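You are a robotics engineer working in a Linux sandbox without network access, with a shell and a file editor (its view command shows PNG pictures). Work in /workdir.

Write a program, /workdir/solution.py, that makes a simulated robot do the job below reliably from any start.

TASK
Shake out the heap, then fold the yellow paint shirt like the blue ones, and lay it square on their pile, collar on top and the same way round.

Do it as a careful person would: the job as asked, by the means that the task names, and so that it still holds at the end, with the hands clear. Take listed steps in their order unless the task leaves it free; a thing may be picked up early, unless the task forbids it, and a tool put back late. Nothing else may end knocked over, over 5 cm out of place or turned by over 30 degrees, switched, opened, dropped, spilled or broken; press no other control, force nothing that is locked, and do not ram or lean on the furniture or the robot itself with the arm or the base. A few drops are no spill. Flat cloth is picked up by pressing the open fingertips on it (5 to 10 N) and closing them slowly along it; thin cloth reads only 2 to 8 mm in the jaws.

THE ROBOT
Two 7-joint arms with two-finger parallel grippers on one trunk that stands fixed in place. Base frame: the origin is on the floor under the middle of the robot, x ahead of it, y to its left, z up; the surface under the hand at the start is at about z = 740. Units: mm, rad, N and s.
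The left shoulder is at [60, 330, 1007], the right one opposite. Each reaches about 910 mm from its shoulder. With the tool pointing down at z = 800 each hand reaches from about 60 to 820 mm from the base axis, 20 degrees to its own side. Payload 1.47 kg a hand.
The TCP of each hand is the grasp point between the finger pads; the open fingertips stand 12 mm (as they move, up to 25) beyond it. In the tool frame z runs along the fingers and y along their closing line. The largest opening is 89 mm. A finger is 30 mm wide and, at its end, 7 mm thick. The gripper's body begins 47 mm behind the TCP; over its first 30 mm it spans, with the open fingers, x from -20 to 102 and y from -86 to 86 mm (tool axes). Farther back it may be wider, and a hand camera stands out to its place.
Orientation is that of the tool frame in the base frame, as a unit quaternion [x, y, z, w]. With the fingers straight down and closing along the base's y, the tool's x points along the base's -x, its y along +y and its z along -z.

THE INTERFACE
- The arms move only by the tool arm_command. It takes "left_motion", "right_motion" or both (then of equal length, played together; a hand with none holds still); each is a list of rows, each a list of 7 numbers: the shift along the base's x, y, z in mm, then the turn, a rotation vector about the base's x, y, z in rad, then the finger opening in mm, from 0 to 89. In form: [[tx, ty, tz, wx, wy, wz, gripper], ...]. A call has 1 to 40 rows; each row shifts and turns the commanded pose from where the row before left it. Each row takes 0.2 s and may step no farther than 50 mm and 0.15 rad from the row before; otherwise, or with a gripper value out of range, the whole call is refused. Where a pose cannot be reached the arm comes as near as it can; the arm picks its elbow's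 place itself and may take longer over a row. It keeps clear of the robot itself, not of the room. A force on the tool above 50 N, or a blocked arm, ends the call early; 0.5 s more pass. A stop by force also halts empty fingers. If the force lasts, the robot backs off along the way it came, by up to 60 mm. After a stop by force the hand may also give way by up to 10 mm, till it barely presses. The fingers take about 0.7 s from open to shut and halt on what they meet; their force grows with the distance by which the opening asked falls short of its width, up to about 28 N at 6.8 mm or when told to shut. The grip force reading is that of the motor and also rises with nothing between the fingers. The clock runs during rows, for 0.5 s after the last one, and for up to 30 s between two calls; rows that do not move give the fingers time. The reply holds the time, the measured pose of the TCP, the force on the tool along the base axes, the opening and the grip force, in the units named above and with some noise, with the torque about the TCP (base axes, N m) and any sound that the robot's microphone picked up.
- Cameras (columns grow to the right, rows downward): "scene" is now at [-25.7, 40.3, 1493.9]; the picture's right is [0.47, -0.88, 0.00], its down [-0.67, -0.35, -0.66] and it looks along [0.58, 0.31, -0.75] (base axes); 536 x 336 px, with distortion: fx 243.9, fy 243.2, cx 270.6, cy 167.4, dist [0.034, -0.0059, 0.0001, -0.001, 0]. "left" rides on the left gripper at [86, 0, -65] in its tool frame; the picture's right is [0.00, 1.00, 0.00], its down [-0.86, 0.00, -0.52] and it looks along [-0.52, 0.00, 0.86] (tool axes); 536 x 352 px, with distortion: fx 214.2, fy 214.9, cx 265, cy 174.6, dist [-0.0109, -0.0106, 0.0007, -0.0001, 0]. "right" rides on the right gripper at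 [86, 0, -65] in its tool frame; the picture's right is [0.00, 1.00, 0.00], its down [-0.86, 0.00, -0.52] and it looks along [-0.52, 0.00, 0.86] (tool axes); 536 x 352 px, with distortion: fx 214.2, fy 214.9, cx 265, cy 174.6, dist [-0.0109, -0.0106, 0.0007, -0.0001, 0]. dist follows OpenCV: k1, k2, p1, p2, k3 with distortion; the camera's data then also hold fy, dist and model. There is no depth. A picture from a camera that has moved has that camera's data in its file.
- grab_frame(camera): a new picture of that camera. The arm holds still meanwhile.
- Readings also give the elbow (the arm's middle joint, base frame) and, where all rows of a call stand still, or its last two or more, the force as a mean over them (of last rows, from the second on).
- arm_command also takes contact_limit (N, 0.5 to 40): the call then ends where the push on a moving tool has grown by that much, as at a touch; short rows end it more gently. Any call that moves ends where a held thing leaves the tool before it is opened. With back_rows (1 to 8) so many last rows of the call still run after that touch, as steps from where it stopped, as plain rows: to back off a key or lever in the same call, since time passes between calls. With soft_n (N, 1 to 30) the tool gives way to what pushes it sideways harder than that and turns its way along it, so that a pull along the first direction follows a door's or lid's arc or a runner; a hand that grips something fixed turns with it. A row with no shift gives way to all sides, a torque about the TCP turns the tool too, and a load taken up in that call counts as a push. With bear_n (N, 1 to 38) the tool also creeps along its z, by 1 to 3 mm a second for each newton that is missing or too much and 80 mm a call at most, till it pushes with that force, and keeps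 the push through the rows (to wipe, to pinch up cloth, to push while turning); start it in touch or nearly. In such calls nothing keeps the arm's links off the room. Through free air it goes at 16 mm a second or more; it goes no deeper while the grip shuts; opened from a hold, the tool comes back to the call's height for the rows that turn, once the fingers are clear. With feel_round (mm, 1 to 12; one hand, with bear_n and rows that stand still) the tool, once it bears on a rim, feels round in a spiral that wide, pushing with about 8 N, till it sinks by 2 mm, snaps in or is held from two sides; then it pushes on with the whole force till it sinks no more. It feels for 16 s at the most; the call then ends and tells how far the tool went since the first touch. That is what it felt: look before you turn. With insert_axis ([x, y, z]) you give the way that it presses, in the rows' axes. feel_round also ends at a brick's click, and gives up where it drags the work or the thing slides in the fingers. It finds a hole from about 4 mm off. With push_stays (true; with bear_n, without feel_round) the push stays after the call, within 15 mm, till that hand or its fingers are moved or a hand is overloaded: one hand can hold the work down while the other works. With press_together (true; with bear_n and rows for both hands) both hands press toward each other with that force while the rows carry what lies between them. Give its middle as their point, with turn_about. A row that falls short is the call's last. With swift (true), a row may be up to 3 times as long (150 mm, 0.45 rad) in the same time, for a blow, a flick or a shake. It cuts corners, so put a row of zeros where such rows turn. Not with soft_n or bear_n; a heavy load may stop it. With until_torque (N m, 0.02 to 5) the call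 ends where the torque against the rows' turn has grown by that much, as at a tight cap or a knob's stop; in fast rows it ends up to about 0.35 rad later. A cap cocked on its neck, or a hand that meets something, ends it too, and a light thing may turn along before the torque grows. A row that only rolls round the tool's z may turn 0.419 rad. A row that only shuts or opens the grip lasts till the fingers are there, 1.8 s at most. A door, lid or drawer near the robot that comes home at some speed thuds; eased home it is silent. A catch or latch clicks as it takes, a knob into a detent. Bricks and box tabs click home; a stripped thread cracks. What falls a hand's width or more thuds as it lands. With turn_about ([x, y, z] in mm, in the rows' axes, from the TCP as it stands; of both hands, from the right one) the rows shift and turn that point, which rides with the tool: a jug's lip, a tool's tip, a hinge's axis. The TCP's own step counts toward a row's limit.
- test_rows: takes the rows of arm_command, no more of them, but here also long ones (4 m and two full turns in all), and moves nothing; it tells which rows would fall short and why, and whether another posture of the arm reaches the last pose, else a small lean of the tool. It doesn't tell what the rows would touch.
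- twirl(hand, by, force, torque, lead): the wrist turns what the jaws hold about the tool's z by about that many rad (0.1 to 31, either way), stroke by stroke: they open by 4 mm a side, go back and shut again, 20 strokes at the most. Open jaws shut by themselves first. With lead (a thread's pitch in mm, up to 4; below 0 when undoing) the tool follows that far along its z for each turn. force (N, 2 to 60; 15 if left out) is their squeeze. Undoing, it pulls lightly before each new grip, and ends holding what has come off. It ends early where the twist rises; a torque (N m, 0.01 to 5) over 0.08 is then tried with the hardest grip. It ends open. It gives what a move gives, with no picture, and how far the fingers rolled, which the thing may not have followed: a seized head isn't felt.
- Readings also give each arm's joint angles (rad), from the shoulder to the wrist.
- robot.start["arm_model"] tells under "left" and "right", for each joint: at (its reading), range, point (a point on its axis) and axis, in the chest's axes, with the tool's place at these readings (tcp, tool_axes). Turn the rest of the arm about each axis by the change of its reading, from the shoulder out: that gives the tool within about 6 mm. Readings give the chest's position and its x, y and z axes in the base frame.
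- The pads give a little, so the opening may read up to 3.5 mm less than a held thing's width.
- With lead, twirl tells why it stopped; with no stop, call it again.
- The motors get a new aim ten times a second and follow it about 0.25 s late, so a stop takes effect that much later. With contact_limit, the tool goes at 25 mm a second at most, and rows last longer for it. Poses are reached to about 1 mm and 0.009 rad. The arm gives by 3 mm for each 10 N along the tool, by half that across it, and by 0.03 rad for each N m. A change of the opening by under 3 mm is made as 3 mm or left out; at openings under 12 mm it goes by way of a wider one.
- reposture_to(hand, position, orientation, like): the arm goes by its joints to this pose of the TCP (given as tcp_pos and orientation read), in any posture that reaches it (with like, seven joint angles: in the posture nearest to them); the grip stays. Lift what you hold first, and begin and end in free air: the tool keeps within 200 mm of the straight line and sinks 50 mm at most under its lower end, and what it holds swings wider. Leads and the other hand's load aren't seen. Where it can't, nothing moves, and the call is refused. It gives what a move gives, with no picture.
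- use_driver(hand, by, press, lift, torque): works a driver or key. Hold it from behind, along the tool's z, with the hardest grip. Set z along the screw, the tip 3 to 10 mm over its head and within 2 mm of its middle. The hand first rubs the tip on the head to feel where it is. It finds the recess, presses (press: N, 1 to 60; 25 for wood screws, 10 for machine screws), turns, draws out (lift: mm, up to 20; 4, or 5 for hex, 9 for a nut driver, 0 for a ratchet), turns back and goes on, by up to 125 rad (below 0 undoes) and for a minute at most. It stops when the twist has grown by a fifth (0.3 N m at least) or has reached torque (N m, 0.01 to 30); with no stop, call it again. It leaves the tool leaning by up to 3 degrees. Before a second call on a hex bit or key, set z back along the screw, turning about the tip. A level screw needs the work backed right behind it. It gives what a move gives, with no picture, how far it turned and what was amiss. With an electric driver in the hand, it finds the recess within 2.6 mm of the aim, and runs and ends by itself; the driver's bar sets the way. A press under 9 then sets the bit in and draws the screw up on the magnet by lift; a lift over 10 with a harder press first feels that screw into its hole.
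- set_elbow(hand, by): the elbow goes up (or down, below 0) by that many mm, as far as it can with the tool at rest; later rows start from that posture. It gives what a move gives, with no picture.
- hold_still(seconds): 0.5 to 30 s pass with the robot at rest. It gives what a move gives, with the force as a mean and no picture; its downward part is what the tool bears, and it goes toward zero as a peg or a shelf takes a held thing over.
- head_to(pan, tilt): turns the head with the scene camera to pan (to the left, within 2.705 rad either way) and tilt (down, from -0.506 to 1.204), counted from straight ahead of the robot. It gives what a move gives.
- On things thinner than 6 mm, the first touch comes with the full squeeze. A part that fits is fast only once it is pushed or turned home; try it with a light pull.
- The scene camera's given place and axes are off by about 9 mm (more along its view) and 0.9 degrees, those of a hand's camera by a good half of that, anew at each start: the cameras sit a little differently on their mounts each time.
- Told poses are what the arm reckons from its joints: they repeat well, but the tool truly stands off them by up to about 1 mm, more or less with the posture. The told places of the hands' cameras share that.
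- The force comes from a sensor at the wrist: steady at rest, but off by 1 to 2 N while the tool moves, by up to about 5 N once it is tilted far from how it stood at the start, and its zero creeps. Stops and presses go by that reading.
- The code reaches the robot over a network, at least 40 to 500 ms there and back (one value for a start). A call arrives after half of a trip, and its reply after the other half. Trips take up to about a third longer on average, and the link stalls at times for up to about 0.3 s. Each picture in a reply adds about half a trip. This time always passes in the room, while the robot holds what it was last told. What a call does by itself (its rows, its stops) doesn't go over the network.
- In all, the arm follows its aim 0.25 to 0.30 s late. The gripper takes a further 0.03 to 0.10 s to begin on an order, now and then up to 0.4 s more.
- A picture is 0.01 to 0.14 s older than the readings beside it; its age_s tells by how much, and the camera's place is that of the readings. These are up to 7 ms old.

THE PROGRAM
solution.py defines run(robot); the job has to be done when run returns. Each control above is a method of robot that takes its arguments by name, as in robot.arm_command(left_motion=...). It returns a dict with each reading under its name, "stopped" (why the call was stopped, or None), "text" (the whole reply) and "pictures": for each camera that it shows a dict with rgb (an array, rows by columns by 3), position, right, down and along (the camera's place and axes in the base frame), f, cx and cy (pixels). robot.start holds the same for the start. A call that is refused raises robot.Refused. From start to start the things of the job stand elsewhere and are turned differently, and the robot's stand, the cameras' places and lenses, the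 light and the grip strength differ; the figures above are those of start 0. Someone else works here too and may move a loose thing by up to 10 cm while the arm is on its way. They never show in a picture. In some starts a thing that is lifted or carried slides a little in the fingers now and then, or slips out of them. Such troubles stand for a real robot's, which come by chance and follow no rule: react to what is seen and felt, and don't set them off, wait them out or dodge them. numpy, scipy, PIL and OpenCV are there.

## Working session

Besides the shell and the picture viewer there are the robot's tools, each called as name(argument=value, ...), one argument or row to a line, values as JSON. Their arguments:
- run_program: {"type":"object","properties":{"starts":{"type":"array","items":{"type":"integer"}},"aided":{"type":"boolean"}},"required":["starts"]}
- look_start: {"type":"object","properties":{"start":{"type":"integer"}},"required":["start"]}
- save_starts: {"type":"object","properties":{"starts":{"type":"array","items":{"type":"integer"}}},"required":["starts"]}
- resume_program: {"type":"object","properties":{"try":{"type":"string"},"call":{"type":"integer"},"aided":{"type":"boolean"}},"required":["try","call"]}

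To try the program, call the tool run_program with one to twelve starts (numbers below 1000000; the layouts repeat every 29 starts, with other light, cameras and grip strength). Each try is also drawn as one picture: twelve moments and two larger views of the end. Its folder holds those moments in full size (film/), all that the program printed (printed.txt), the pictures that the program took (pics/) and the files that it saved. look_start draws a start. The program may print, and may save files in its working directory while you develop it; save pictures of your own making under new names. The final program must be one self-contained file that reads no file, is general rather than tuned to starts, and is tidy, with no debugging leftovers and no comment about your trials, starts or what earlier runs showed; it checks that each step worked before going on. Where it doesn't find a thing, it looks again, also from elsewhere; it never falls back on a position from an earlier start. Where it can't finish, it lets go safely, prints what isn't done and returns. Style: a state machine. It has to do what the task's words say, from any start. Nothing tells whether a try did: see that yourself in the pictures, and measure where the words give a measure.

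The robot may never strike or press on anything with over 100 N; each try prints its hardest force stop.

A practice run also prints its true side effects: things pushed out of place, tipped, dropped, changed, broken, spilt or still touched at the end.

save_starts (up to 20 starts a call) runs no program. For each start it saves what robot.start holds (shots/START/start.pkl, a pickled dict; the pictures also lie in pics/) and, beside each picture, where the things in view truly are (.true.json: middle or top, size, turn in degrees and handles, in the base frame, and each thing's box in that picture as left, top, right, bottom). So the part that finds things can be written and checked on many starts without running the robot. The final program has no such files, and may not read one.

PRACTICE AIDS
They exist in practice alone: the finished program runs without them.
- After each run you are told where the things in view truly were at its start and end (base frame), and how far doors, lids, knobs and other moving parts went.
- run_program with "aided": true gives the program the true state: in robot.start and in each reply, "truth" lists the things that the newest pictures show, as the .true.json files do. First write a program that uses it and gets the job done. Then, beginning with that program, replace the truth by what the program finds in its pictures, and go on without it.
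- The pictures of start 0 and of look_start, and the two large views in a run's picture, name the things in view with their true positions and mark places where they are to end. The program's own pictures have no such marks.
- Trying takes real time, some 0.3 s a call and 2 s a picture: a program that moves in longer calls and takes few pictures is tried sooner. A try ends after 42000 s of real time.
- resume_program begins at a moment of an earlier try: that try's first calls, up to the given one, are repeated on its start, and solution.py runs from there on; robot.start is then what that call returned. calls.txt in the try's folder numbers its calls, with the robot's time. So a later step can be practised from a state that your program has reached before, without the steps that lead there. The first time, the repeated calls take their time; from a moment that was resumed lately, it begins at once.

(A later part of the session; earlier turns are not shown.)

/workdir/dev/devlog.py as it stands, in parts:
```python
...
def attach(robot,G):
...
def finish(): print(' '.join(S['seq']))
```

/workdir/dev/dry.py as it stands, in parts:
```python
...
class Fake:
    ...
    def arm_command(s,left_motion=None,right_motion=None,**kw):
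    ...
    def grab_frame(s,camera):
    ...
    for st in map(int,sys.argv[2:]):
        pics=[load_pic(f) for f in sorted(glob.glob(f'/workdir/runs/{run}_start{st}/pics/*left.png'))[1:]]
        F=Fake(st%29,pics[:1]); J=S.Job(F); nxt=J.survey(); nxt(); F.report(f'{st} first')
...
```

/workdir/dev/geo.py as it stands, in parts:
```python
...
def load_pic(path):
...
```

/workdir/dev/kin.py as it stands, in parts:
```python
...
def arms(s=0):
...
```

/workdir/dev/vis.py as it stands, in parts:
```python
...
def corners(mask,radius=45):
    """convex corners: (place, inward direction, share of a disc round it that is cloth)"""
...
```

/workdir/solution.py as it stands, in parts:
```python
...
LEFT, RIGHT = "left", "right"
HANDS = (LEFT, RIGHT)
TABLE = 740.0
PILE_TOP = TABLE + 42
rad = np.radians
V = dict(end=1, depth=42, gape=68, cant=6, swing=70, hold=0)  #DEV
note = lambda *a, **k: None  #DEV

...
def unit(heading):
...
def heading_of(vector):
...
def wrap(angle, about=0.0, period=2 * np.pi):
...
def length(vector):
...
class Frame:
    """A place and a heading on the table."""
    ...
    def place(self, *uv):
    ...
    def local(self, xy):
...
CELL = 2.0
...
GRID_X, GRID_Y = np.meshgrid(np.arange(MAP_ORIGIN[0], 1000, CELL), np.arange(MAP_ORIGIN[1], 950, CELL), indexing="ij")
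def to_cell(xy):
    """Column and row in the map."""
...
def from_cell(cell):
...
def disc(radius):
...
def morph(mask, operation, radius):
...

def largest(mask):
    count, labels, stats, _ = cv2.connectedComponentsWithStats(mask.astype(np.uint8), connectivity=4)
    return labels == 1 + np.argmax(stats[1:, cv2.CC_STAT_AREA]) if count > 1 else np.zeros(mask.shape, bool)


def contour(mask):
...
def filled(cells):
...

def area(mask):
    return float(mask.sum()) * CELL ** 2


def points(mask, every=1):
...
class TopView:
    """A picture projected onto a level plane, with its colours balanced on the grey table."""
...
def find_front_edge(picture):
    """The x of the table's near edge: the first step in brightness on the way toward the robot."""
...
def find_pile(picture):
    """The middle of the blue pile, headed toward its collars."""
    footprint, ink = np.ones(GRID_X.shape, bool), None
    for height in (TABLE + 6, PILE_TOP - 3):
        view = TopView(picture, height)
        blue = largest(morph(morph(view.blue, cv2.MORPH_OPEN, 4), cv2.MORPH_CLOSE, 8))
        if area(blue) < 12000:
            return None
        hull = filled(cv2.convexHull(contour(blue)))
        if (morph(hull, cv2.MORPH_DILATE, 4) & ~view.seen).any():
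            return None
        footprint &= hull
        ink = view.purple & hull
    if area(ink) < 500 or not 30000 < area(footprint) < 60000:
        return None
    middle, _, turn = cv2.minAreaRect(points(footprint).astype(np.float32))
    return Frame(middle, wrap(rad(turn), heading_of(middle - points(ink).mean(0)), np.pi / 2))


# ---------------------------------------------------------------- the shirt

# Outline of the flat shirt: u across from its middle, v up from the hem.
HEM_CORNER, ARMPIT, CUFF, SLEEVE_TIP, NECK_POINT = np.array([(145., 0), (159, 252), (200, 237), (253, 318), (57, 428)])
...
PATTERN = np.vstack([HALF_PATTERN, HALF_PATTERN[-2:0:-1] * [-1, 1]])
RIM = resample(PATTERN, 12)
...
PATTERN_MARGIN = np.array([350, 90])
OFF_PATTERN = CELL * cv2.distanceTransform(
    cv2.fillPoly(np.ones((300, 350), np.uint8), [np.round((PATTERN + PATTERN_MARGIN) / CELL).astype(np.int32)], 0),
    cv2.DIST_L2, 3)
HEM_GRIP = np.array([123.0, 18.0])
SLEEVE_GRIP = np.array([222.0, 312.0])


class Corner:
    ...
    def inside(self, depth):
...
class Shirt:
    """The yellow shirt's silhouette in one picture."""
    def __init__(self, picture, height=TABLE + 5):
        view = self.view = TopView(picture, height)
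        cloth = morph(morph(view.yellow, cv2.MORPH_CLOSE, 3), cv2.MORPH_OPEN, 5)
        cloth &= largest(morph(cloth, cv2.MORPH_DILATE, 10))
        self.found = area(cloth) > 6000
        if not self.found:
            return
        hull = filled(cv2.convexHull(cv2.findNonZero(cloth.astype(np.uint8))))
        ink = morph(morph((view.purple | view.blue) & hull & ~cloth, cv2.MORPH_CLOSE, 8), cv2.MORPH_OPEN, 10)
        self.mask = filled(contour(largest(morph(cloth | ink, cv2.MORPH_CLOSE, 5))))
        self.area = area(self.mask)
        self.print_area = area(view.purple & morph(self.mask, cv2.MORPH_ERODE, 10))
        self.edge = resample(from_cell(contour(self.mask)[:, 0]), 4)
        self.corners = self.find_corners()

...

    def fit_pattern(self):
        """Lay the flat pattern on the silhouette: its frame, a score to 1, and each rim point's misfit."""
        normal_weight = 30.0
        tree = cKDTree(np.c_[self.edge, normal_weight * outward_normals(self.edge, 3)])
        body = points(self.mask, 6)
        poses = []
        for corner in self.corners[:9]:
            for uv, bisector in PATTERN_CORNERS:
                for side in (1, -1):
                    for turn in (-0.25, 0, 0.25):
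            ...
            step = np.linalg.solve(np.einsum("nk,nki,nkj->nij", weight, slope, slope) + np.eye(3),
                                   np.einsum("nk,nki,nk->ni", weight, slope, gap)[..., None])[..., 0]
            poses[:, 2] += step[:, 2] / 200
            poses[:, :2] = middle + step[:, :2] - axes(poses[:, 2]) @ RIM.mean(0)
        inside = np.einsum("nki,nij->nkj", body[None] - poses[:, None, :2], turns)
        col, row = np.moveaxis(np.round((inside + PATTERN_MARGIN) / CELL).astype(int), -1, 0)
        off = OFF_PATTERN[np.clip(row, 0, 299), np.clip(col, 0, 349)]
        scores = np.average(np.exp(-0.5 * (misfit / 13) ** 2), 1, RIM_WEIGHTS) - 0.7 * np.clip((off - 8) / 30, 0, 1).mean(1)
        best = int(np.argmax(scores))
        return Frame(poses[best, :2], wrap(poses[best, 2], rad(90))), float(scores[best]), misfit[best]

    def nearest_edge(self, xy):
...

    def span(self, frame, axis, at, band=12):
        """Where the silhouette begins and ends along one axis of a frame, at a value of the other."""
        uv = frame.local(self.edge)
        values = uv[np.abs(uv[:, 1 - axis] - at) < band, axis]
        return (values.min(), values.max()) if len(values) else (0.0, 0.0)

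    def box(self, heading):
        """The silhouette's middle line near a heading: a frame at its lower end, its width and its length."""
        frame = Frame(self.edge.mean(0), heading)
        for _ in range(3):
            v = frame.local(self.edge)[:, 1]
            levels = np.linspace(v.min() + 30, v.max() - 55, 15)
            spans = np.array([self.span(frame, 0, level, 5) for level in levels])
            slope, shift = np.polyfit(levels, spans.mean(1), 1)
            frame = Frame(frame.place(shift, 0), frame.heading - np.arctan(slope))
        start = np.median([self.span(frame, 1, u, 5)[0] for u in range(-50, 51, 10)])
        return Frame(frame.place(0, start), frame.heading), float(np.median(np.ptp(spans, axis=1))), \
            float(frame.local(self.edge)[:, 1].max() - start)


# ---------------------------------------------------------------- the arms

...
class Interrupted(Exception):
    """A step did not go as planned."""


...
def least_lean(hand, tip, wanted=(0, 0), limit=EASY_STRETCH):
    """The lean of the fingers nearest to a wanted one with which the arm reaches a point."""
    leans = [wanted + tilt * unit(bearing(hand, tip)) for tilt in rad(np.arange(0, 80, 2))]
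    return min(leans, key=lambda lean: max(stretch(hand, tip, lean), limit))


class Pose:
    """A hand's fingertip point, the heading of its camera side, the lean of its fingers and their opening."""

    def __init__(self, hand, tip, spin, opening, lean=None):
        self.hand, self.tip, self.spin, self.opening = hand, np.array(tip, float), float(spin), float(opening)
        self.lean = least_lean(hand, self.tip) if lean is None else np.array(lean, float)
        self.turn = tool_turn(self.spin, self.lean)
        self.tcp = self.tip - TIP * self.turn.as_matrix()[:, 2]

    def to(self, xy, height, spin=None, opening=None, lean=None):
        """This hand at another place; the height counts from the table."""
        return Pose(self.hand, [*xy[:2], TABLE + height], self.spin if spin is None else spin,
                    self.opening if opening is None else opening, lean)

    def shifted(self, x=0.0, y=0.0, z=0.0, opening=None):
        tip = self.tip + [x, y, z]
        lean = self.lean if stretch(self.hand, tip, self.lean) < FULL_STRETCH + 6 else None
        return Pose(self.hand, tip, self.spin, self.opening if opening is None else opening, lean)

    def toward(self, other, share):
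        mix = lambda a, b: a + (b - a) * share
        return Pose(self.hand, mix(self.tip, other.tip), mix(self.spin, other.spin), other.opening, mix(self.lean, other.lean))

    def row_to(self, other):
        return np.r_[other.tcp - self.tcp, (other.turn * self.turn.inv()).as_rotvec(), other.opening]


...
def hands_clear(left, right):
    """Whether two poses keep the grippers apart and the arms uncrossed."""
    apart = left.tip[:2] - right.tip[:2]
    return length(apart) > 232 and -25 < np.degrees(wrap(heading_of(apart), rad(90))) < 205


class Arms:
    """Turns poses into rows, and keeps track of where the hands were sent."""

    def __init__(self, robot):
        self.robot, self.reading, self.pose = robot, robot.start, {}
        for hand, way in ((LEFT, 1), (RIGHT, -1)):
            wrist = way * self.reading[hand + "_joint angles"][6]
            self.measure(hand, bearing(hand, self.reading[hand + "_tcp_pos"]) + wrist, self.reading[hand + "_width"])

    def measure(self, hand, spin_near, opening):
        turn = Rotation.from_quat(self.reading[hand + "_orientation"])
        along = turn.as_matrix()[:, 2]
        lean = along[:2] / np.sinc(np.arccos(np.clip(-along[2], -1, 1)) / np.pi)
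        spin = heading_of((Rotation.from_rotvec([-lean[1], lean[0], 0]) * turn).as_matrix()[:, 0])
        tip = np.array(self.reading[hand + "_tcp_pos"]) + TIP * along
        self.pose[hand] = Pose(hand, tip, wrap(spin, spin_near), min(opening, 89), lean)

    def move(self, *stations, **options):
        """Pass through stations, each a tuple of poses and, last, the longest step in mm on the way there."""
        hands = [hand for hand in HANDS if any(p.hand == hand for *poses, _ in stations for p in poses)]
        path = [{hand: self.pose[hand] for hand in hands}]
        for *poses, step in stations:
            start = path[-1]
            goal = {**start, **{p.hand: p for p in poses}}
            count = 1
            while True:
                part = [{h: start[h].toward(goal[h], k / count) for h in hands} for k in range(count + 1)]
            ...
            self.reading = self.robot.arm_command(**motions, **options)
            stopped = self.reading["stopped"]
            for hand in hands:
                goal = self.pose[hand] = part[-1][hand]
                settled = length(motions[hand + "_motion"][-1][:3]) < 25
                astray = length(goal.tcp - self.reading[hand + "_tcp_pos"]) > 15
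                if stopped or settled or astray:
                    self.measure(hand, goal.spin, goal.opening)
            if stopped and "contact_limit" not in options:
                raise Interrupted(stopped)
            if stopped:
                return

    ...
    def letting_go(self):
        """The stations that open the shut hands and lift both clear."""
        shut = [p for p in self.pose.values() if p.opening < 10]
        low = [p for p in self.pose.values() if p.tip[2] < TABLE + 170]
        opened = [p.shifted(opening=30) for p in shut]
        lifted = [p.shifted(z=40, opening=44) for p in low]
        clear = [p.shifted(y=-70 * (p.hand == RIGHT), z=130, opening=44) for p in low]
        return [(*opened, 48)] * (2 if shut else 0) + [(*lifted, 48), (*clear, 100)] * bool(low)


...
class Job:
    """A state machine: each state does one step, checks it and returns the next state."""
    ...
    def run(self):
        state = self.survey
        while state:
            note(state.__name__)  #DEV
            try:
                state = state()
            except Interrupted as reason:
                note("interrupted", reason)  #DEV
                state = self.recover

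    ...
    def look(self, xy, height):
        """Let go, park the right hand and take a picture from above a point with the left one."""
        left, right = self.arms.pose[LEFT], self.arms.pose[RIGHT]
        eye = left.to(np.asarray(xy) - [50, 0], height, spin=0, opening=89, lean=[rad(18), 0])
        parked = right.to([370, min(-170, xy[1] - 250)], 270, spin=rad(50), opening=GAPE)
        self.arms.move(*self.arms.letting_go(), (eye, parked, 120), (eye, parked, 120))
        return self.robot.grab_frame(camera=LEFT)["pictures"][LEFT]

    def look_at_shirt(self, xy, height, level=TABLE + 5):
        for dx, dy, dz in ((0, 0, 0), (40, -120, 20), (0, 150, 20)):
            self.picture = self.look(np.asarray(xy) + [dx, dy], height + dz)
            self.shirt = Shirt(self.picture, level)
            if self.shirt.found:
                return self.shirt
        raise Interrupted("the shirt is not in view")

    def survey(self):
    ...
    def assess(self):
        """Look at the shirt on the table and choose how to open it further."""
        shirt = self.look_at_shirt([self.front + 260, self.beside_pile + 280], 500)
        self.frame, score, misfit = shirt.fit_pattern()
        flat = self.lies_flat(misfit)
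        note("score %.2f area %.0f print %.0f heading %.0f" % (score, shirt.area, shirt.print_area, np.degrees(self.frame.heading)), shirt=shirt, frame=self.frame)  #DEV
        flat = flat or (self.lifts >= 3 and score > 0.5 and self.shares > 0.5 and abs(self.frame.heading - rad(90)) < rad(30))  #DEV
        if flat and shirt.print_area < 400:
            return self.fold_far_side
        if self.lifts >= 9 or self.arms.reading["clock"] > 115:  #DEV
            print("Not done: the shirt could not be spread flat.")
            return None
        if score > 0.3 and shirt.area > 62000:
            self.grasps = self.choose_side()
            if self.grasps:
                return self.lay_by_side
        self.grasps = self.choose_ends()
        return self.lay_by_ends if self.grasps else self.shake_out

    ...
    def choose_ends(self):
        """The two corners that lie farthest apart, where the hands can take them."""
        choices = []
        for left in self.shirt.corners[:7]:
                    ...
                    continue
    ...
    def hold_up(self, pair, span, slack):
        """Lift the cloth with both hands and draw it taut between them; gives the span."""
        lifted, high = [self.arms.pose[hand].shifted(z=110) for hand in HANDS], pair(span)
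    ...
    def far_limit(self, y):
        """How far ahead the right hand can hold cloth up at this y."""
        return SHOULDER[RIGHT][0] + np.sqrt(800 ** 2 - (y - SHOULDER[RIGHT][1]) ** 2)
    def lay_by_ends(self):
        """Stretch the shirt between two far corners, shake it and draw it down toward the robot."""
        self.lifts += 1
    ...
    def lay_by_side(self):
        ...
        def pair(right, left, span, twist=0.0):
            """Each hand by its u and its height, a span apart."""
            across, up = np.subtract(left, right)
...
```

View /workdir/dev/v.png

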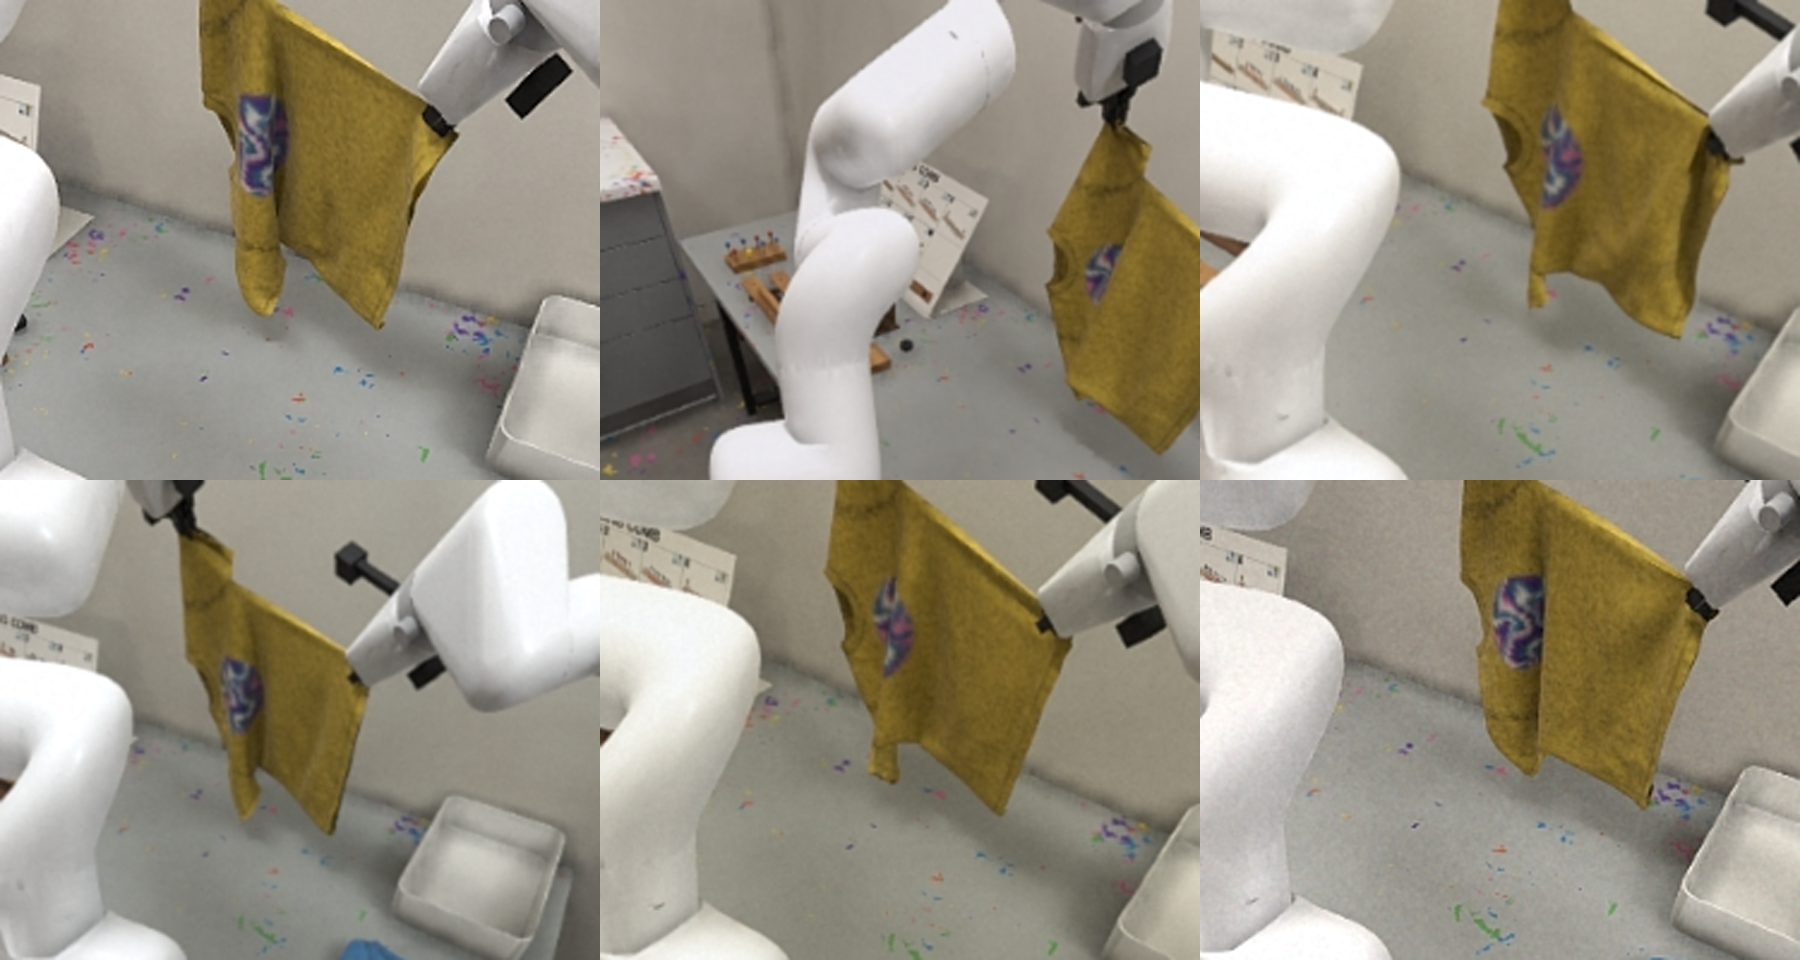

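```bash
cd /workdir && cat > dev/cal.py <<'E'
import sys,glob,json,pickle,time; sys.path[:0]=['/workdir/dev','/workdir']
import numpy as np, cv2
from geo import load_pic
import solution as S
from solution import *
from scipy.optimize import least_squares
def camera_axes(picture): return np.array([picture[k] for k in ("right","down","along")],float)
def remounted(picture, error):
    A=camera_axes(picture); right,down,along=Rotation.from_rotvec(error[3:]).as_matrix().T@A
    return {**picture,"position":picture["position"]+error[:3]@A,"right":right,"down":down,"along":along}
def matched_marks(first, second, front):
    views=[TopView(p,TABLE) for p in (first,second)]
    marks=[]; bare=GRID_X>front+20
    for view in views:
        colour=np.log(view.rgb+20.0).astype(np.float32)
        marks.append(cv2.GaussianBlur(colour,(0,0),1.2)-cv2.GaussianBlur(colour,(0,0),6))
        bare&=view.seen&morph(np.abs(np.log(view.light+1e-3))<0.4,cv2.MORPH_CLOSE,14)&~morph(view.yellow|view.blue,cv2.MORPH_OPEN,10)
    bare=cv2.erode(bare.astype(np.uint8),disc(22),borderValue=0); bare[:30]=bare[-30:]=0; bare[:,:30]=bare[:,-30:]=0
    found=cv2.goodFeaturesToTrack(np.linalg.norm(marks[1],axis=-1),120,0.01,8,mask=bare,blockSize=5)
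    pairs=[]
    for col,row in ([] if found is None else found[:,0].astype(int)):
        fit=cv2.matchTemplate(marks[0][row-28:row+29,col-28:col+29],marks[1][row-10:row+11,col-10:col+11],cv2.TM_CCOEFF_NORMED)
        _,peak,_,at=cv2.minMaxLoc(cv2.resize(fit,None,fx=5,fy=5,interpolation=cv2.INTER_CUBIC))
        if peak>0.65: pairs.append(from_cell([np.array([col,row])+(np.array(at)-2)/5-18,(col,row)]))
    return np.array(pairs).reshape(-1,2,2)
SPREAD=np.r_[[3.0]*3,[rad(0.3)]*3]
def mount_error(pictures,pairs):
    def on_table(picture,xy,error):
        true=remounted(picture,error)
        ray=(np.c_[xy,np.full(len(xy),TABLE)]-picture["position"])@camera_axes(picture).T@camera_axes(true)
        return true["position"][:2]+ray[:,:2]*(TABLE-true["position"][2])/ray[:,2:]
    gaps=lambda e: on_table(pictures[0],pairs[:,0],e*SPREAD)-on_table(pictures[1],pairs[:,1],e*SPREAD)
    e=np.zeros(6)
    for w in (15,6,3,1.5,1.5):
        weight=1/np.sqrt(1+(np.linalg.norm(gaps(e),axis=1)/w)**4)
        e=least_squares(lambda e: np.r_[(gaps(e)*weight[:,None]).ravel()/2,e],e).x
    return e*SPREAD,np.linalg.norm(gaps(e),axis=1)
def truth_pile(st):
    th=sum([json.load(open(f'/workdir/shots/{st}/pics/000_{c}.true.json'))['things'] for c in('scene','left','right')],[])
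    P={round(t['centre'][2]):t for t in th if 'folded' in t['name']}; return P[max(P)]
if __name__=='__main__':
  for run in sys.argv[1:]:
   for d in sorted(glob.glob(f'/workdir/runs/{run}_start*')):
    st=int(d.split('start')[-1]); fs=sorted(glob.glob(d+'/pics/*left.png')); P=[load_pic(f) for f in fs]
    t=time.time(); front=find_front_edge(P[1]); pairs=matched_marks(P[0],P[1],front)
    e,res=mount_error(P[:2],pairs); t=time.time()-t
    T=truth_pile(st%29); out=[]
    for p in (P[1],remounted(P[1],e)):
        pile=find_pile(p); out.append((pile.origin-T['centre'][:2]).round().tolist()+[round(np.degrees(pile.heading)-T['yaw']-90,1)] if pile else None)
    ce=[[],[]]
    for k,f in enumerate(sorted(glob.glob(d+'/truth_*.pkl'))):
        tr=pickle.load(open(f,'rb'))
        if tr['lies_open']<0.68: continue
        for i,p in enumerate((P[k+2],remounted(P[k+2],e))):
            sh=Shirt(p)
            for c in tr['own_corners'][:2]:
                if c[2]<746:
                    near=min(sh.corners,key=lambda q:length(q.place-c[:2]))
                    if length(near.place-c[:2])<25: ce[i].append(near.place-c[:2])
    print(st,'n',len(pairs),'in',(res<2).sum(),'e',e[:3].round(1),np.degrees(e[3:]).round(2),'pile',*out,'corner',*[np.mean(c,0).round() if c else '' for c in ce],len(ce[1]),'%.1fs'%t)
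E
python3 dev/cal.py 008
```

```text
0 n 68 in 41 e [-0.2 -0.  -2.4] [-0.36  0.43  0.18] pile [5.0, 9.0, np.float64(-0.1)] [0.0, 2.0, np.float64(0.0)] corner [ 3. 15.] [-0. 10.] 2 0.4s
1 n 65 in 33 e [ 1.7 -1.  -3.6] [-0.18 -0.1  -0.23] pile [5.0, 6.0, np.float64(0.1)] [4.0, 4.0, np.float64(0.1)] corner [-1.  4.] [-2.  1.] 4 0.4s
11 n 34 in 17 e [-1.5  3.6 -2.5] [-0.32  0.16  0.06] pile [8.0, 9.0, np.float64(-0.6)] [1.0, 6.0, np.float64(-0.6)] corner   0 0.3s
13 n 61 in 38 e [ 0.1 -0.1 -1.3] [-0.21  0.33  0.2 ] pile [2.0, 9.0, np.float64(-0.5)] [-1.0, 3.0, np.float64(-0.5)] corner [-4.  8.] [-7.  2.] 1 0.3s
14 n 63 in 34 e [-0.4  0.6 -2.2] [ 0.07 -0.27 -0.2 ] pile [1.0, 3.0, np.float64(0.5)] [2.0, 6.0, np.float64(0.4)] corner [-8. -1.] [-5.  3.] 2 0.4s
17 n 73 in 40 e [3.6 0.1 4.3] [-0.29 -0.18 -0.06] pile [9.0, -1.0, np.float64(0.5)] [6.0, -1.0, np.float64(0.9)] corner [6. 4.] [-1.  3.] 2 0.4s
24 n 77 in 42 e [-1.4 -3.1 -4.8] [ 0.11 -0.08  0.02] pile [0.0, 7.0, np.float64(-2.0)] [4.0, 7.0, np.float64(-2.0)] corner   0 0.4s
3 n 38 in 19 e [ 0.  -0.2 -2.1] [0.   0.1  0.02] pile [2.0, 6.0, np.float64(1.0)] [2.0, 4.0, np.float64(-0.3)] corner [ 3. -2.] [ 5. -3.] 3 0.4s
4 n 65 in 40 e [ 3.3 -0.1  1.7] [-0.07 -0.12 -0.16] pile [0.0, 3.0, np.float64(-1.5)] [1.0, 2.0, np.float64(-0.9)] corner [-1.  4.] [-3.  2.] 1 0.4s
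6 n 72 in 41 e [4.2 3.4 3.7] [-0.31  0.04 -0.11] pile [11.0, 4.0, np.float64(-0.3)] [5.0, 0.0, np.float64(-0.1)] corner   0 0.4s
7 n 76 in 38 e [-1.4  4.4  1.9] [-0.16 -0.19 -0.11] pile [12.0, 4.0, np.float64(-0.2)] [6.0, 8.0, np.float64(-0.2)] corner [4. 1.] [-4.  5.] 1 0.5s
9 n 45 in 12 e [-1.1  1.5  0.3] [-0.08 -0.12 -0.05] pile [1.0, -3.0, np.float64(-0.9)] [-1.0, -0.0, np.float64(-0.7)] corner [ 1. -3.] [-0.  1.] 3 0.4s
```

```bash
cd /workdir && cat > dev/why.py <<'E'
from dry import *
import cv2,devlog
from solution import *
def pics_of(run,st): return [load_pic(f) for f in sorted(glob.glob(f'/workdir/runs/{run}_start{st}/pics/*left.png'))[1:]]
if __name__=='__main__':
  ims=[]
  for a in sys.argv[1:]:
    run,st,k=a.split(':'); st=int(st); k=int(k); P=pics_of(run,st)
    F=Fake(st%29,P[:1]); J=S.Job(F); J.survey(); F.pics=[P[k]]; nxt=J.assess(); sh=J.shirt; fr,score,mis=sh.fit_pattern()
    txt=[]
    for side in(1,-1):
        hem,tip=(fr.place(uv*[side,1]) for uv in(HEM_CORNER,SLEEVE_TIP)); txt.append((side,round(length(sh.nearest_edge(hem)-hem)),round(length(sh.nearest_edge(tip)-tip))))
    print(a,nxt.__name__,'score %.2f area %d'%(score,sh.area),txt)
    im=sh.view.rgb[:,:,::-1].copy(); cv2.polylines(im,[np.round(to_cell(fr.place(PATTERN))).astype(np.int32)],True,(255,0,0),1)
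    for c in sh.corners: cv2.circle(im,tuple(to_cell(c.place).astype(int).tolist()),2,(0,0,255),-1)
    for g in (getattr(J,'grasps',None) or []):
        for sg in(-1,1): cv2.circle(im,tuple(to_cell(g.pose.tip[:2]+sg*23*unit(g.pose.spin+np.pi/2)).astype(int).tolist()),3,(0,160,0) if g.hand==LEFT else (255,0,255),-1)
    (c0,r0),(c1,r1)=to_cell([[150,50],[780,760]]).astype(int); im=im[r0:r1,c0:c1][::-1,::-1].copy(); cv2.putText(im,a+' '+nxt.__name__,(2,14),0,.5,(255,255,255),1); ims.append(im)
  n=5; ims+=[ims[0]*0]*(-len(ims)%n); cv2.imwrite('/workdir/dev/v.png',np.vstack([np.hstack(ims[i:i+n]) for i in range(0,len(ims),n)]))
E
cd dev; python3 why.py 008:0:3 008:3:3 008:11:3 008:6:5 008:24:5 008:24:2 008:24:3 008:6:6 008:6:2 008:13:2 007:0:3 007:13:5 007:13:6 007:3:5 007:3:6 007:6:5 007:6:6 007:14:2 007:14:3 007:4:2; cd ..; python3 - <<'E'
import glob,re,json,numpy as np
for f in sorted(glob.glob('runs/008_start*/detail.txt')):
    t=open(f).read(); m=re.search(r'strip (\d+) x (\d+) (.*)',t)
    if not m: continue
    n=np.array(re.findall(r'near \[(.*?)\]',t[:m.start()])[-1].split(),float); w=np.ptp(json.loads(m[3]),axis=1)
    far=w-n; pl=re.search(r'parcel (\d+) x (\d+)',t)
    print(f.split('/')[1][9:],'near',n,'far',far,'R err %.0f L err %.0f'%(far[0]-(81+(90-n[0])/2),far[3:].mean()-(97+(93-n[3:].mean())/2)),'len',m[2],pl[0])
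E
```

```text
008:0:3 lay_by_ends score 0.39 area 98324 [(1, 50, 29), (-1, 80, 152)]
008:3:3 lay_by_ends score 0.30 area 91368 [(1, 69, 28), (-1, 93, 153)]
008:11:3 lay_by_ends score 0.29 area 93948 [(1, 121, 154), (-1, 104, 16)]
008:6:5 lay_by_ends score 0.33 area 98392 [(1, 58, 42), (-1, 73, 149)]
008:24:5 lay_by_ends score 0.27 area 83744 [(1, 89, 36), (-1, 104, 174)]
008:24:2 lay_by_ends score 0.25 area 40168 [(1, 3, 6), (-1, 37, 311)]
008:24:3 lay_by_ends score 0.28 area 56592 [(1, 61, 2), (-1, 255, 185)]
008:6:6 lay_by_ends score 0.25 area 69284 [(1, 159, 20), (-1, 132, 4)]
008:6:2 lay_by_side score 0.43 area 80260 [(1, 16, 22), (-1, 219, 83)]
008:13:2 lay_by_side score 0.34 area 63896 [(1, 58, 5), (-1, 248, 123)]
007:0:3 lay_by_ends score 0.32 area 86780 [(1, 53, 32), (-1, 80, 191)]
007:13:5 lay_by_side score 0.35 area 95428 [(1, 16, 60), (-1, 49, 183)]
007:13:6 lay_by_side score 0.43 area 78304 [(1, 0, 18), (-1, 33, 255)]
007:3:5 lay_by_side score 0.38 area 92144 [(1, 13, 38), (-1, 55, 185)]
007:3:6 lay_by_ends score 0.27 area 78876 [(1, 26, 62), (-1, 65, 189)]
007:6:5 lay_by_ends score 0.43 area 80016 [(1, 224, 82), (-1, 26, 23)]
007:6:6 lay_by_ends score 0.47 area 89064 [(1, 213, 51), (-1, 36, 9)]
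007:14:2 lay_by_ends score 0.50 area 97340 [(1, 22, 50), (-1, 15, 28)]
007:14:3 lay_by_ends score 0.55 area 96960 [(1, 3, 46), (-1, 21, 29)]
007:4:2 lay_by_ends score 0.43 area 77980 [(1, 10, 13), (-1, 224, 111)]
0 near [ 72.  78.  86.  96. 101.] far [98. 95. 88. 84. 85.] R err 8 L err -10 len 406 parcel 179 x 214
1 near [87. 86. 85. 90. 99.] far [79. 84. 88. 92. 91.] R err -4 L err -5 len 413 parcel 182 x 209
11 near [77. 85. 84. 92. 96.] far [97. 95. 94. 98. 96.] R err 10 L err 0 len 410 parcel 188 x 212
13 near [ 79.  86.  91.  97. 102.] far [87. 84. 84. 81. 78.] R err 0 L err -14 len 422 parcel 176 x 209
14 near [76. 79. 81. 88. 95.] far [86. 89. 88. 89. 86.] R err -2 L err -10 len 416 parcel 169 x 201
17 near [ 94.  98.  95. 103. 110.] far [104. 100.  95.  91.  92.] R err 25 L err 1 len 424 parcel 198 x 217
3 near [72. 82. 85. 87. 91.] far [104. 100.  93.  94.  90.] R err 14 L err -7 len 412 parcel 178 x 212
4 near [ 91.  98. 100. 107. 115.] far [81. 84. 82. 81. 79.] R err 0 L err -8 len 418 parcel 182 x 215
7 near [ 96.  97.  98. 100. 107.] far [86. 87. 84. 82. 81.] R err 8 L err -10 len 416 parcel 187 x 214
9 near [ 88.  89.  88.  90. 102.] far [89. 86. 86. 90. 88.] R err 7 L err -6 len 413 parcel 183 x 212
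```

View /workdir/dev/v.png

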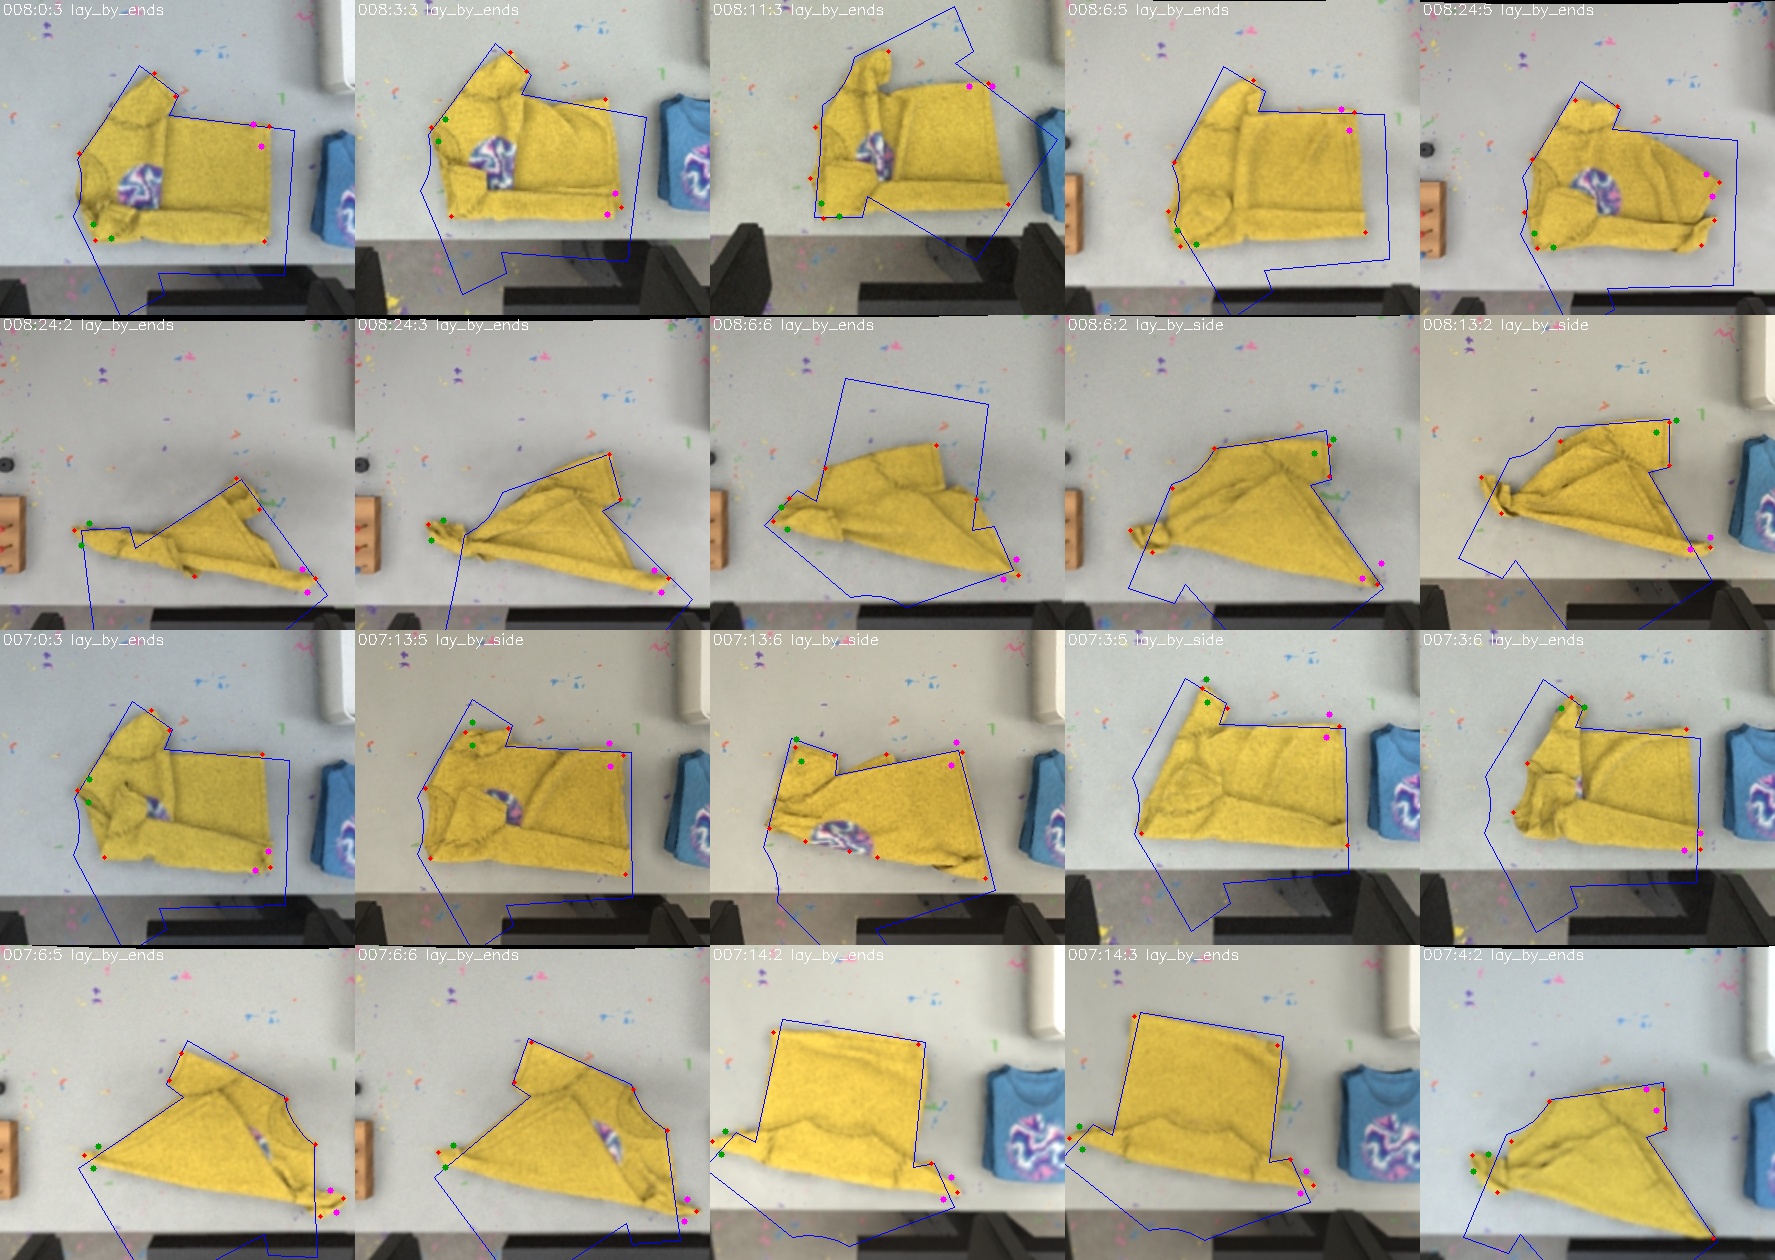

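```bash
cd /workdir && python3 - <<'E'
import pickle
d=pickle.load(open('shots/0/start.pkl','rb')); print({k:type(v).__name__ for k,v in d['pictures']['left'].items()})
s=open('solution.py').read()
head=s[:s.index("# ---------------------------------------------------------------- the arms")]
head=head.replace('''import cv2
import numpy as np
from scipy.spatial import cKDTree
''','''from collections import namedtuple

import cv2
import numpy as np
from scipy.optimize import least_squares
from scipy.spatial import cKDTree
from scipy.spatial.distance import cdist
''')
head=head.replace('''PILE_TOP = TABLE + 42
rad = np.radians
V = dict(end=1, depth=42, gape=68, cant=6, swing=70, hold=0)  #DEV
''','''PILE_HEIGHT = 42.0
FOLDED = np.array([189.0, 229.0])  # width and length of a folded shirt
rad = np.radians
V = dict()  #DEV
''')
head=head.replace("for height in (TABLE + 6, PILE_TOP - 3):","for height in (TABLE + 6, TABLE + PILE_HEIGHT - 3):")
head=head.replace('''def largest(mask):''','''def depth_in(mask):
    return CELL * cv2.distanceTransform(mask.astype(np.uint8), cv2.DIST_L2, 3)


def largest(mask):''')
head=head.replace('''def area(mask):''','''def hull_of(mask):
    return filled(cv2.convexHull(cv2.findNonZero(mask.astype(np.uint8))))


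def area(mask):''')
head=head.replace("hull = filled(cv2.convexHull(contour(blue)))","hull = hull_of(blue)")
head=head.replace('''        hull = filled(cv2.convexHull(cv2.findNonZero(cloth.astype(np.uint8))))
        ink = morph(morph((view.purple | view.blue) & hull & ~cloth, cv2.MORPH_CLOSE, 8), cv2.MORPH_OPEN, 10)
''','''        ink = morph(morph((view.purple | view.blue) & hull_of(cloth) & ~cloth, cv2.MORPH_CLOSE, 8), cv2.MORPH_OPEN, 10)
''')
head=head.replace('''        self.print_area = area(view.purple & morph(self.mask, cv2.MORPH_ERODE, 10))
''','''        self.ink = view.purple & morph(self.mask, cv2.MORPH_ERODE, 10)
''')
head=head.replace('''# ---------------------------------------------------------------- the shirt
''','''# ---------------------------------------------------------------- how the hand camera sits on its mount

MOUNT_PLAY = np.r_[[3.0] * 3, [rad(0.3)] * 3]  # likely shift and turn, in the camera's axes


def camera_axes(picture):
    return np.array([picture[name] for name in ("right", "down", "along")], float)


def remounted(picture, error):
    """A picture with its camera's place and axes corrected."""
    told = camera_axes(picture)
    right, down, along = Rotation.from_rotvec(error[3:]).as_matrix().T @ told
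    return {**picture, "position": picture["position"] + error[:3] @ told, "right": right, "down": down, "along": along}


def match_marks(pictures, front):
    """Where the same paint marks on the table appear in two pictures."""
    marks, bare = [], GRID_X > front + 20
    for view in (TopView(picture, TABLE) for picture in pictures):
        colour = np.log(view.rgb + 20.0).astype(np.float32)
        marks.append(cv2.GaussianBlur(colour, (0, 0), 1.2) - cv2.GaussianBlur(colour, (0, 0), 6))
        bare &= view.seen & morph(np.abs(np.log(view.light)) < 0.4, cv2.MORPH_CLOSE, 14)
        bare &= ~morph(view.yellow | view.blue, cv2.MORPH_OPEN, 10)
    bare = np.pad(morph(bare, cv2.MORPH_ERODE, 22)[30:-30, 30:-30], 30).astype(np.uint8)
    spots = cv2.goodFeaturesToTrack(np.linalg.norm(marks[1], axis=-1), 120, 0.01, 8, mask=bare, blockSize=5)
    pairs = []
    for col, row in [] if spots is None else spots[:, 0].astype(int):
        wide, narrow = (m[row - n:row + n + 1, col - n:col + n + 1] for m, n in zip(marks, (28, 10)))
        match = cv2.resize(cv2.matchTemplate(wide, narrow, cv2.TM_CCOEFF_NORMED), None, fx=5, fy=5, interpolation=cv2.INTER_CUBIC)
        _, best, _, at = cv2.minMaxLoc(match)
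        if best > 0.65:
            pairs.append(from_cell([(np.array(at) - 2) / 5 - 18 + (col, row), (col, row)]))
    return np.reshape(pairs, (-1, 2, 2))


def find_mount_error(pictures, front):
    """The correction that makes two pictures of one hand camera agree about the table."""
    pairs = match_marks(pictures, front)

    def on_table(picture, xy, error):
        true = remounted(picture, error)
        rays = (np.c_[xy, np.full(len(xy), TABLE)] - picture["position"]) @ camera_axes(picture).T @ camera_axes(true)
        return true["position"][:2] + rays[:, :2] * (TABLE - true["position"][2]) / rays[:, 2:]

    def gaps(shares):
        return np.subtract(*[on_table(picture, pairs[:, k], shares * MOUNT_PLAY) for k, picture in enumerate(pictures)])

    shares = np.zeros(6)
    for tolerance in (15, 6, 3, 1.5, 1.5):
        weights = 0.5 / np.sqrt(1 + (np.linalg.norm(gaps(shares), axis=1, keepdims=True) / tolerance) ** 4)
        shares = least_squares(lambda s: np.r_[(gaps(s) * weights).ravel(), s], shares).x
    agreeing = np.sum(np.linalg.norm(gaps(shares), axis=1) < 2)
    return shares * MOUNT_PLAY if agreeing >= 10 else np.zeros(6)


# ---------------------------------------------------------------- the shirt
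''')
head=head.replace('''OFF_PATTERN = CELL * cv2.distanceTransform(
    cv2.fillPoly(np.ones((300, 350), np.uint8), [np.round((PATTERN + PATTERN_MARGIN) / CELL).astype(np.int32)], 0),
    cv2.DIST_L2, 3)
HEM_GRIP = np.array([123.0, 18.0])
SLEEVE_GRIP = np.array([222.0, 312.0])
''','''OFF_PATTERN = depth_in(
    cv2.fillPoly(np.ones((300, 350), np.uint8), [np.round((PATTERN + PATTERN_MARGIN) / CELL).astype(np.int32)], 0))
HEM_GRIP = np.array([121.0, 23.0])
SLEEVE_GRIP = np.array([222.0, 312.0])

# A rectangle fitted to folded cloth: a frame at the middle of its lower end, its measures,
# how far the cloth sticks out of it and how much of it the cloth covers.
Box = namedtuple("Box", "frame width length bulge fill")
''')
head=head.replace('''    def fit_pattern(self):
        """Lay the flat pattern on the silhouette: its frame, a score to 1, and each rim point's misfit."""''','''    def fit_pattern(self, likely_heading=None):
        """Lay the flat pattern on the silhouette: its frame, a score to 1, and each rim point's misfit."""''')
head=head.replace('''        best = int(np.argmax(scores))
''','''        unlikely = 0 if likely_heading is None else np.abs(wrap(poses[:, 2] - likely_heading)) > rad(25)
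        best = int(np.argmax(scores - 0.15 * unlikely))
''')
head=head.replace('''    def span(self, frame, axis, at, band=12):''','''    def nearest_inside(self, xy, depth):
        """The point nearest to a given one that has cloth all round it."""
        depths = depth_in(self.mask)
        inner = points(depths >= min(depth, depths.max()))
        return inner[np.argmin(np.linalg.norm(inner - xy, axis=1))]

    def span(self, frame, axis, at, band=12):''')
head=head.replace('''        """The silhouette's middle line near a heading: a frame at its lower end, its width and its length."""''','''        """The rectangle that fits the silhouette, lengthwise near a heading."""''')
head=head[:head.index("        return Frame(frame.place(0, start), frame.heading), float(np.median")]+'''        frame = Frame(frame.place(0, start), frame.heading)
        u, v = frame.local(self.edge).T
        width = float(np.median(np.ptp(spans, axis=1)))
        bulge = max(np.abs(u).max() - width / 2, -v.min())
        return Box(frame, width, float(v.max()), float(bulge), self.area / max(width * v.max(), 1))


'''
open('dev/head.txt','w').write(head)
E
cat > dev/tail.txt <<'E'
# ---------------------------------------------------------------- the arms

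SHOULDER = {LEFT: np.array([60.0, 330.0, 1007.0]), RIGHT: np.array([60.0, -330.0, 1007.0])}
TIP = 24.0  # the shut fingertips stand this far beyond the TCP
EASY_STRETCH, FULL_STRETCH = 618.0, 628.0  # from the shoulder to the wrist
GAPE = 46.0
# Balls round the gripper, its camera and the wrist: x, y, z in the tool frame, and the radius.
BULK = np.array([(0, 40, -30, 28), (0, -40, -30, 28), (0, 0, -100, 57), (87, 0, -66, 21), (-52, 0, -90, 26),
                 (0, 0, -190, 50), (0, 0, -260, 60)])

# An open hand just above the cloth. Where sweep is not zero, the finger on that side stays put
# while the other one sweeps the cloth's edge up to it.
Grasp = namedtuple("Grasp", "pose sweep")


class Interrupted(Exception):
    """A step did not go as planned."""


def tool_turn(spin, lean):
    return Rotation.from_rotvec([lean[1], -lean[0], 0]) * Rotation.from_euler("z", spin) * Rotation.from_euler("x", np.pi)


def bearing(hand, xy):
    return heading_of(np.asarray(xy)[:2] - SHOULDER[hand][:2])


def stretch(hand, tip, lean):
    tilt = length(lean)
    along = np.r_[np.sinc(tilt / np.pi) * np.asarray(lean), -np.cos(tilt)]
    wrist = np.asarray(tip) - (247 + TIP) * along - SHOULDER[hand]
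    return float(np.hypot(length(wrist - (wrist @ along) * along) - 76, wrist @ along))


def least_lean(hand, tip, wanted=(0, 0), limit=EASY_STRETCH):
    """The lean of the fingers nearest to a wanted one with which the arm reaches a point."""
    leans = [wanted + tilt * unit(bearing(hand, tip)) for tilt in rad(np.arange(0, 80, 2))]
    return min(leans, key=lambda lean: max(stretch(hand, tip, lean), limit))


def far_limit(y):
    """How far ahead the right hand can hold cloth up at this y."""
    return SHOULDER[RIGHT][0] + np.sqrt(max(800 ** 2 - (y - SHOULDER[RIGHT][1]) ** 2, 300 ** 2))


class Pose:
    """A hand's fingertip point, the heading of its camera side, the lean of its fingers and their opening."""

    def __init__(self, hand, tip, spin, opening, lean=None):
        self.hand, self.tip, self.spin, self.opening = hand, np.array(tip, float), float(spin), float(opening)
        self.lean = least_lean(hand, self.tip) if lean is None else np.array(lean, float)
        self.turn = tool_turn(self.spin, self.lean)
        self.tcp = self.tip - TIP * self.turn.as_matrix()[:, 2]
        self.height = self.tip[2] - TABLE

    def to(self, xy, height, spin=None, opening=None, lean=None):
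        """This hand at another place; the height counts from the table."""
        return Pose(self.hand, [*xy[:2], TABLE + height], self.spin if spin is None else spin,
                    self.opening if opening is None else opening, lean)

    def shifted(self, x=0.0, y=0.0, z=0.0, opening=None):
        tip = self.tip + [x, y, z]
        lean = self.lean if stretch(self.hand, tip, self.lean) < FULL_STRETCH + 6 else None
        return Pose(self.hand, tip, self.spin, self.opening if opening is None else opening, lean)

    def toward(self, other, share):
        def mix(a, b):
            return a + (b - a) * share

        return Pose(self.hand, mix(self.tip, other.tip), mix(self.spin, other.spin), other.opening, mix(self.lean, other.lean))

    def row_to(self, other):
        return np.r_[other.tcp - self.tcp, (other.turn * self.turn.inv()).as_rotvec(), other.opening]

    def fingertips(self):
        return [self.tip[:2] + side * self.opening / 2 * unit(self.spin + np.pi / 2) for side in (1, -1)]


def plan_grasp(hand, xy, ridge, inward=None, turn=0.0):
    """A pinch at a point that raises a fold along a heading, or None where the hand does not reach.

    With an inward direction it sweeps up the cloth's edge. The wrist is left room to turn the cloth afterwards.
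    """
    outward = bearing(hand, xy)
    wanted = wrap(ridge, outward - turn / 2, np.pi)
    best, least = None, np.inf
    for share in (0, 0.25, 0.5, 0.75, 1):
        spin = wanted + share * wrap(outward - wanted, 0, np.pi)
        ahead, across = unit(wrap(spin, outward, np.pi)), unit(spin + np.pi / 2)
        sweep = np.zeros(2) if inward is None else across * (across @ inward)
        for tilt in rad(np.arange(0, 37, 3)):
            end = np.array([*(xy + min(12, 50 * tilt) * ahead), TABLE + 7 + 15 * np.sin(tilt)])
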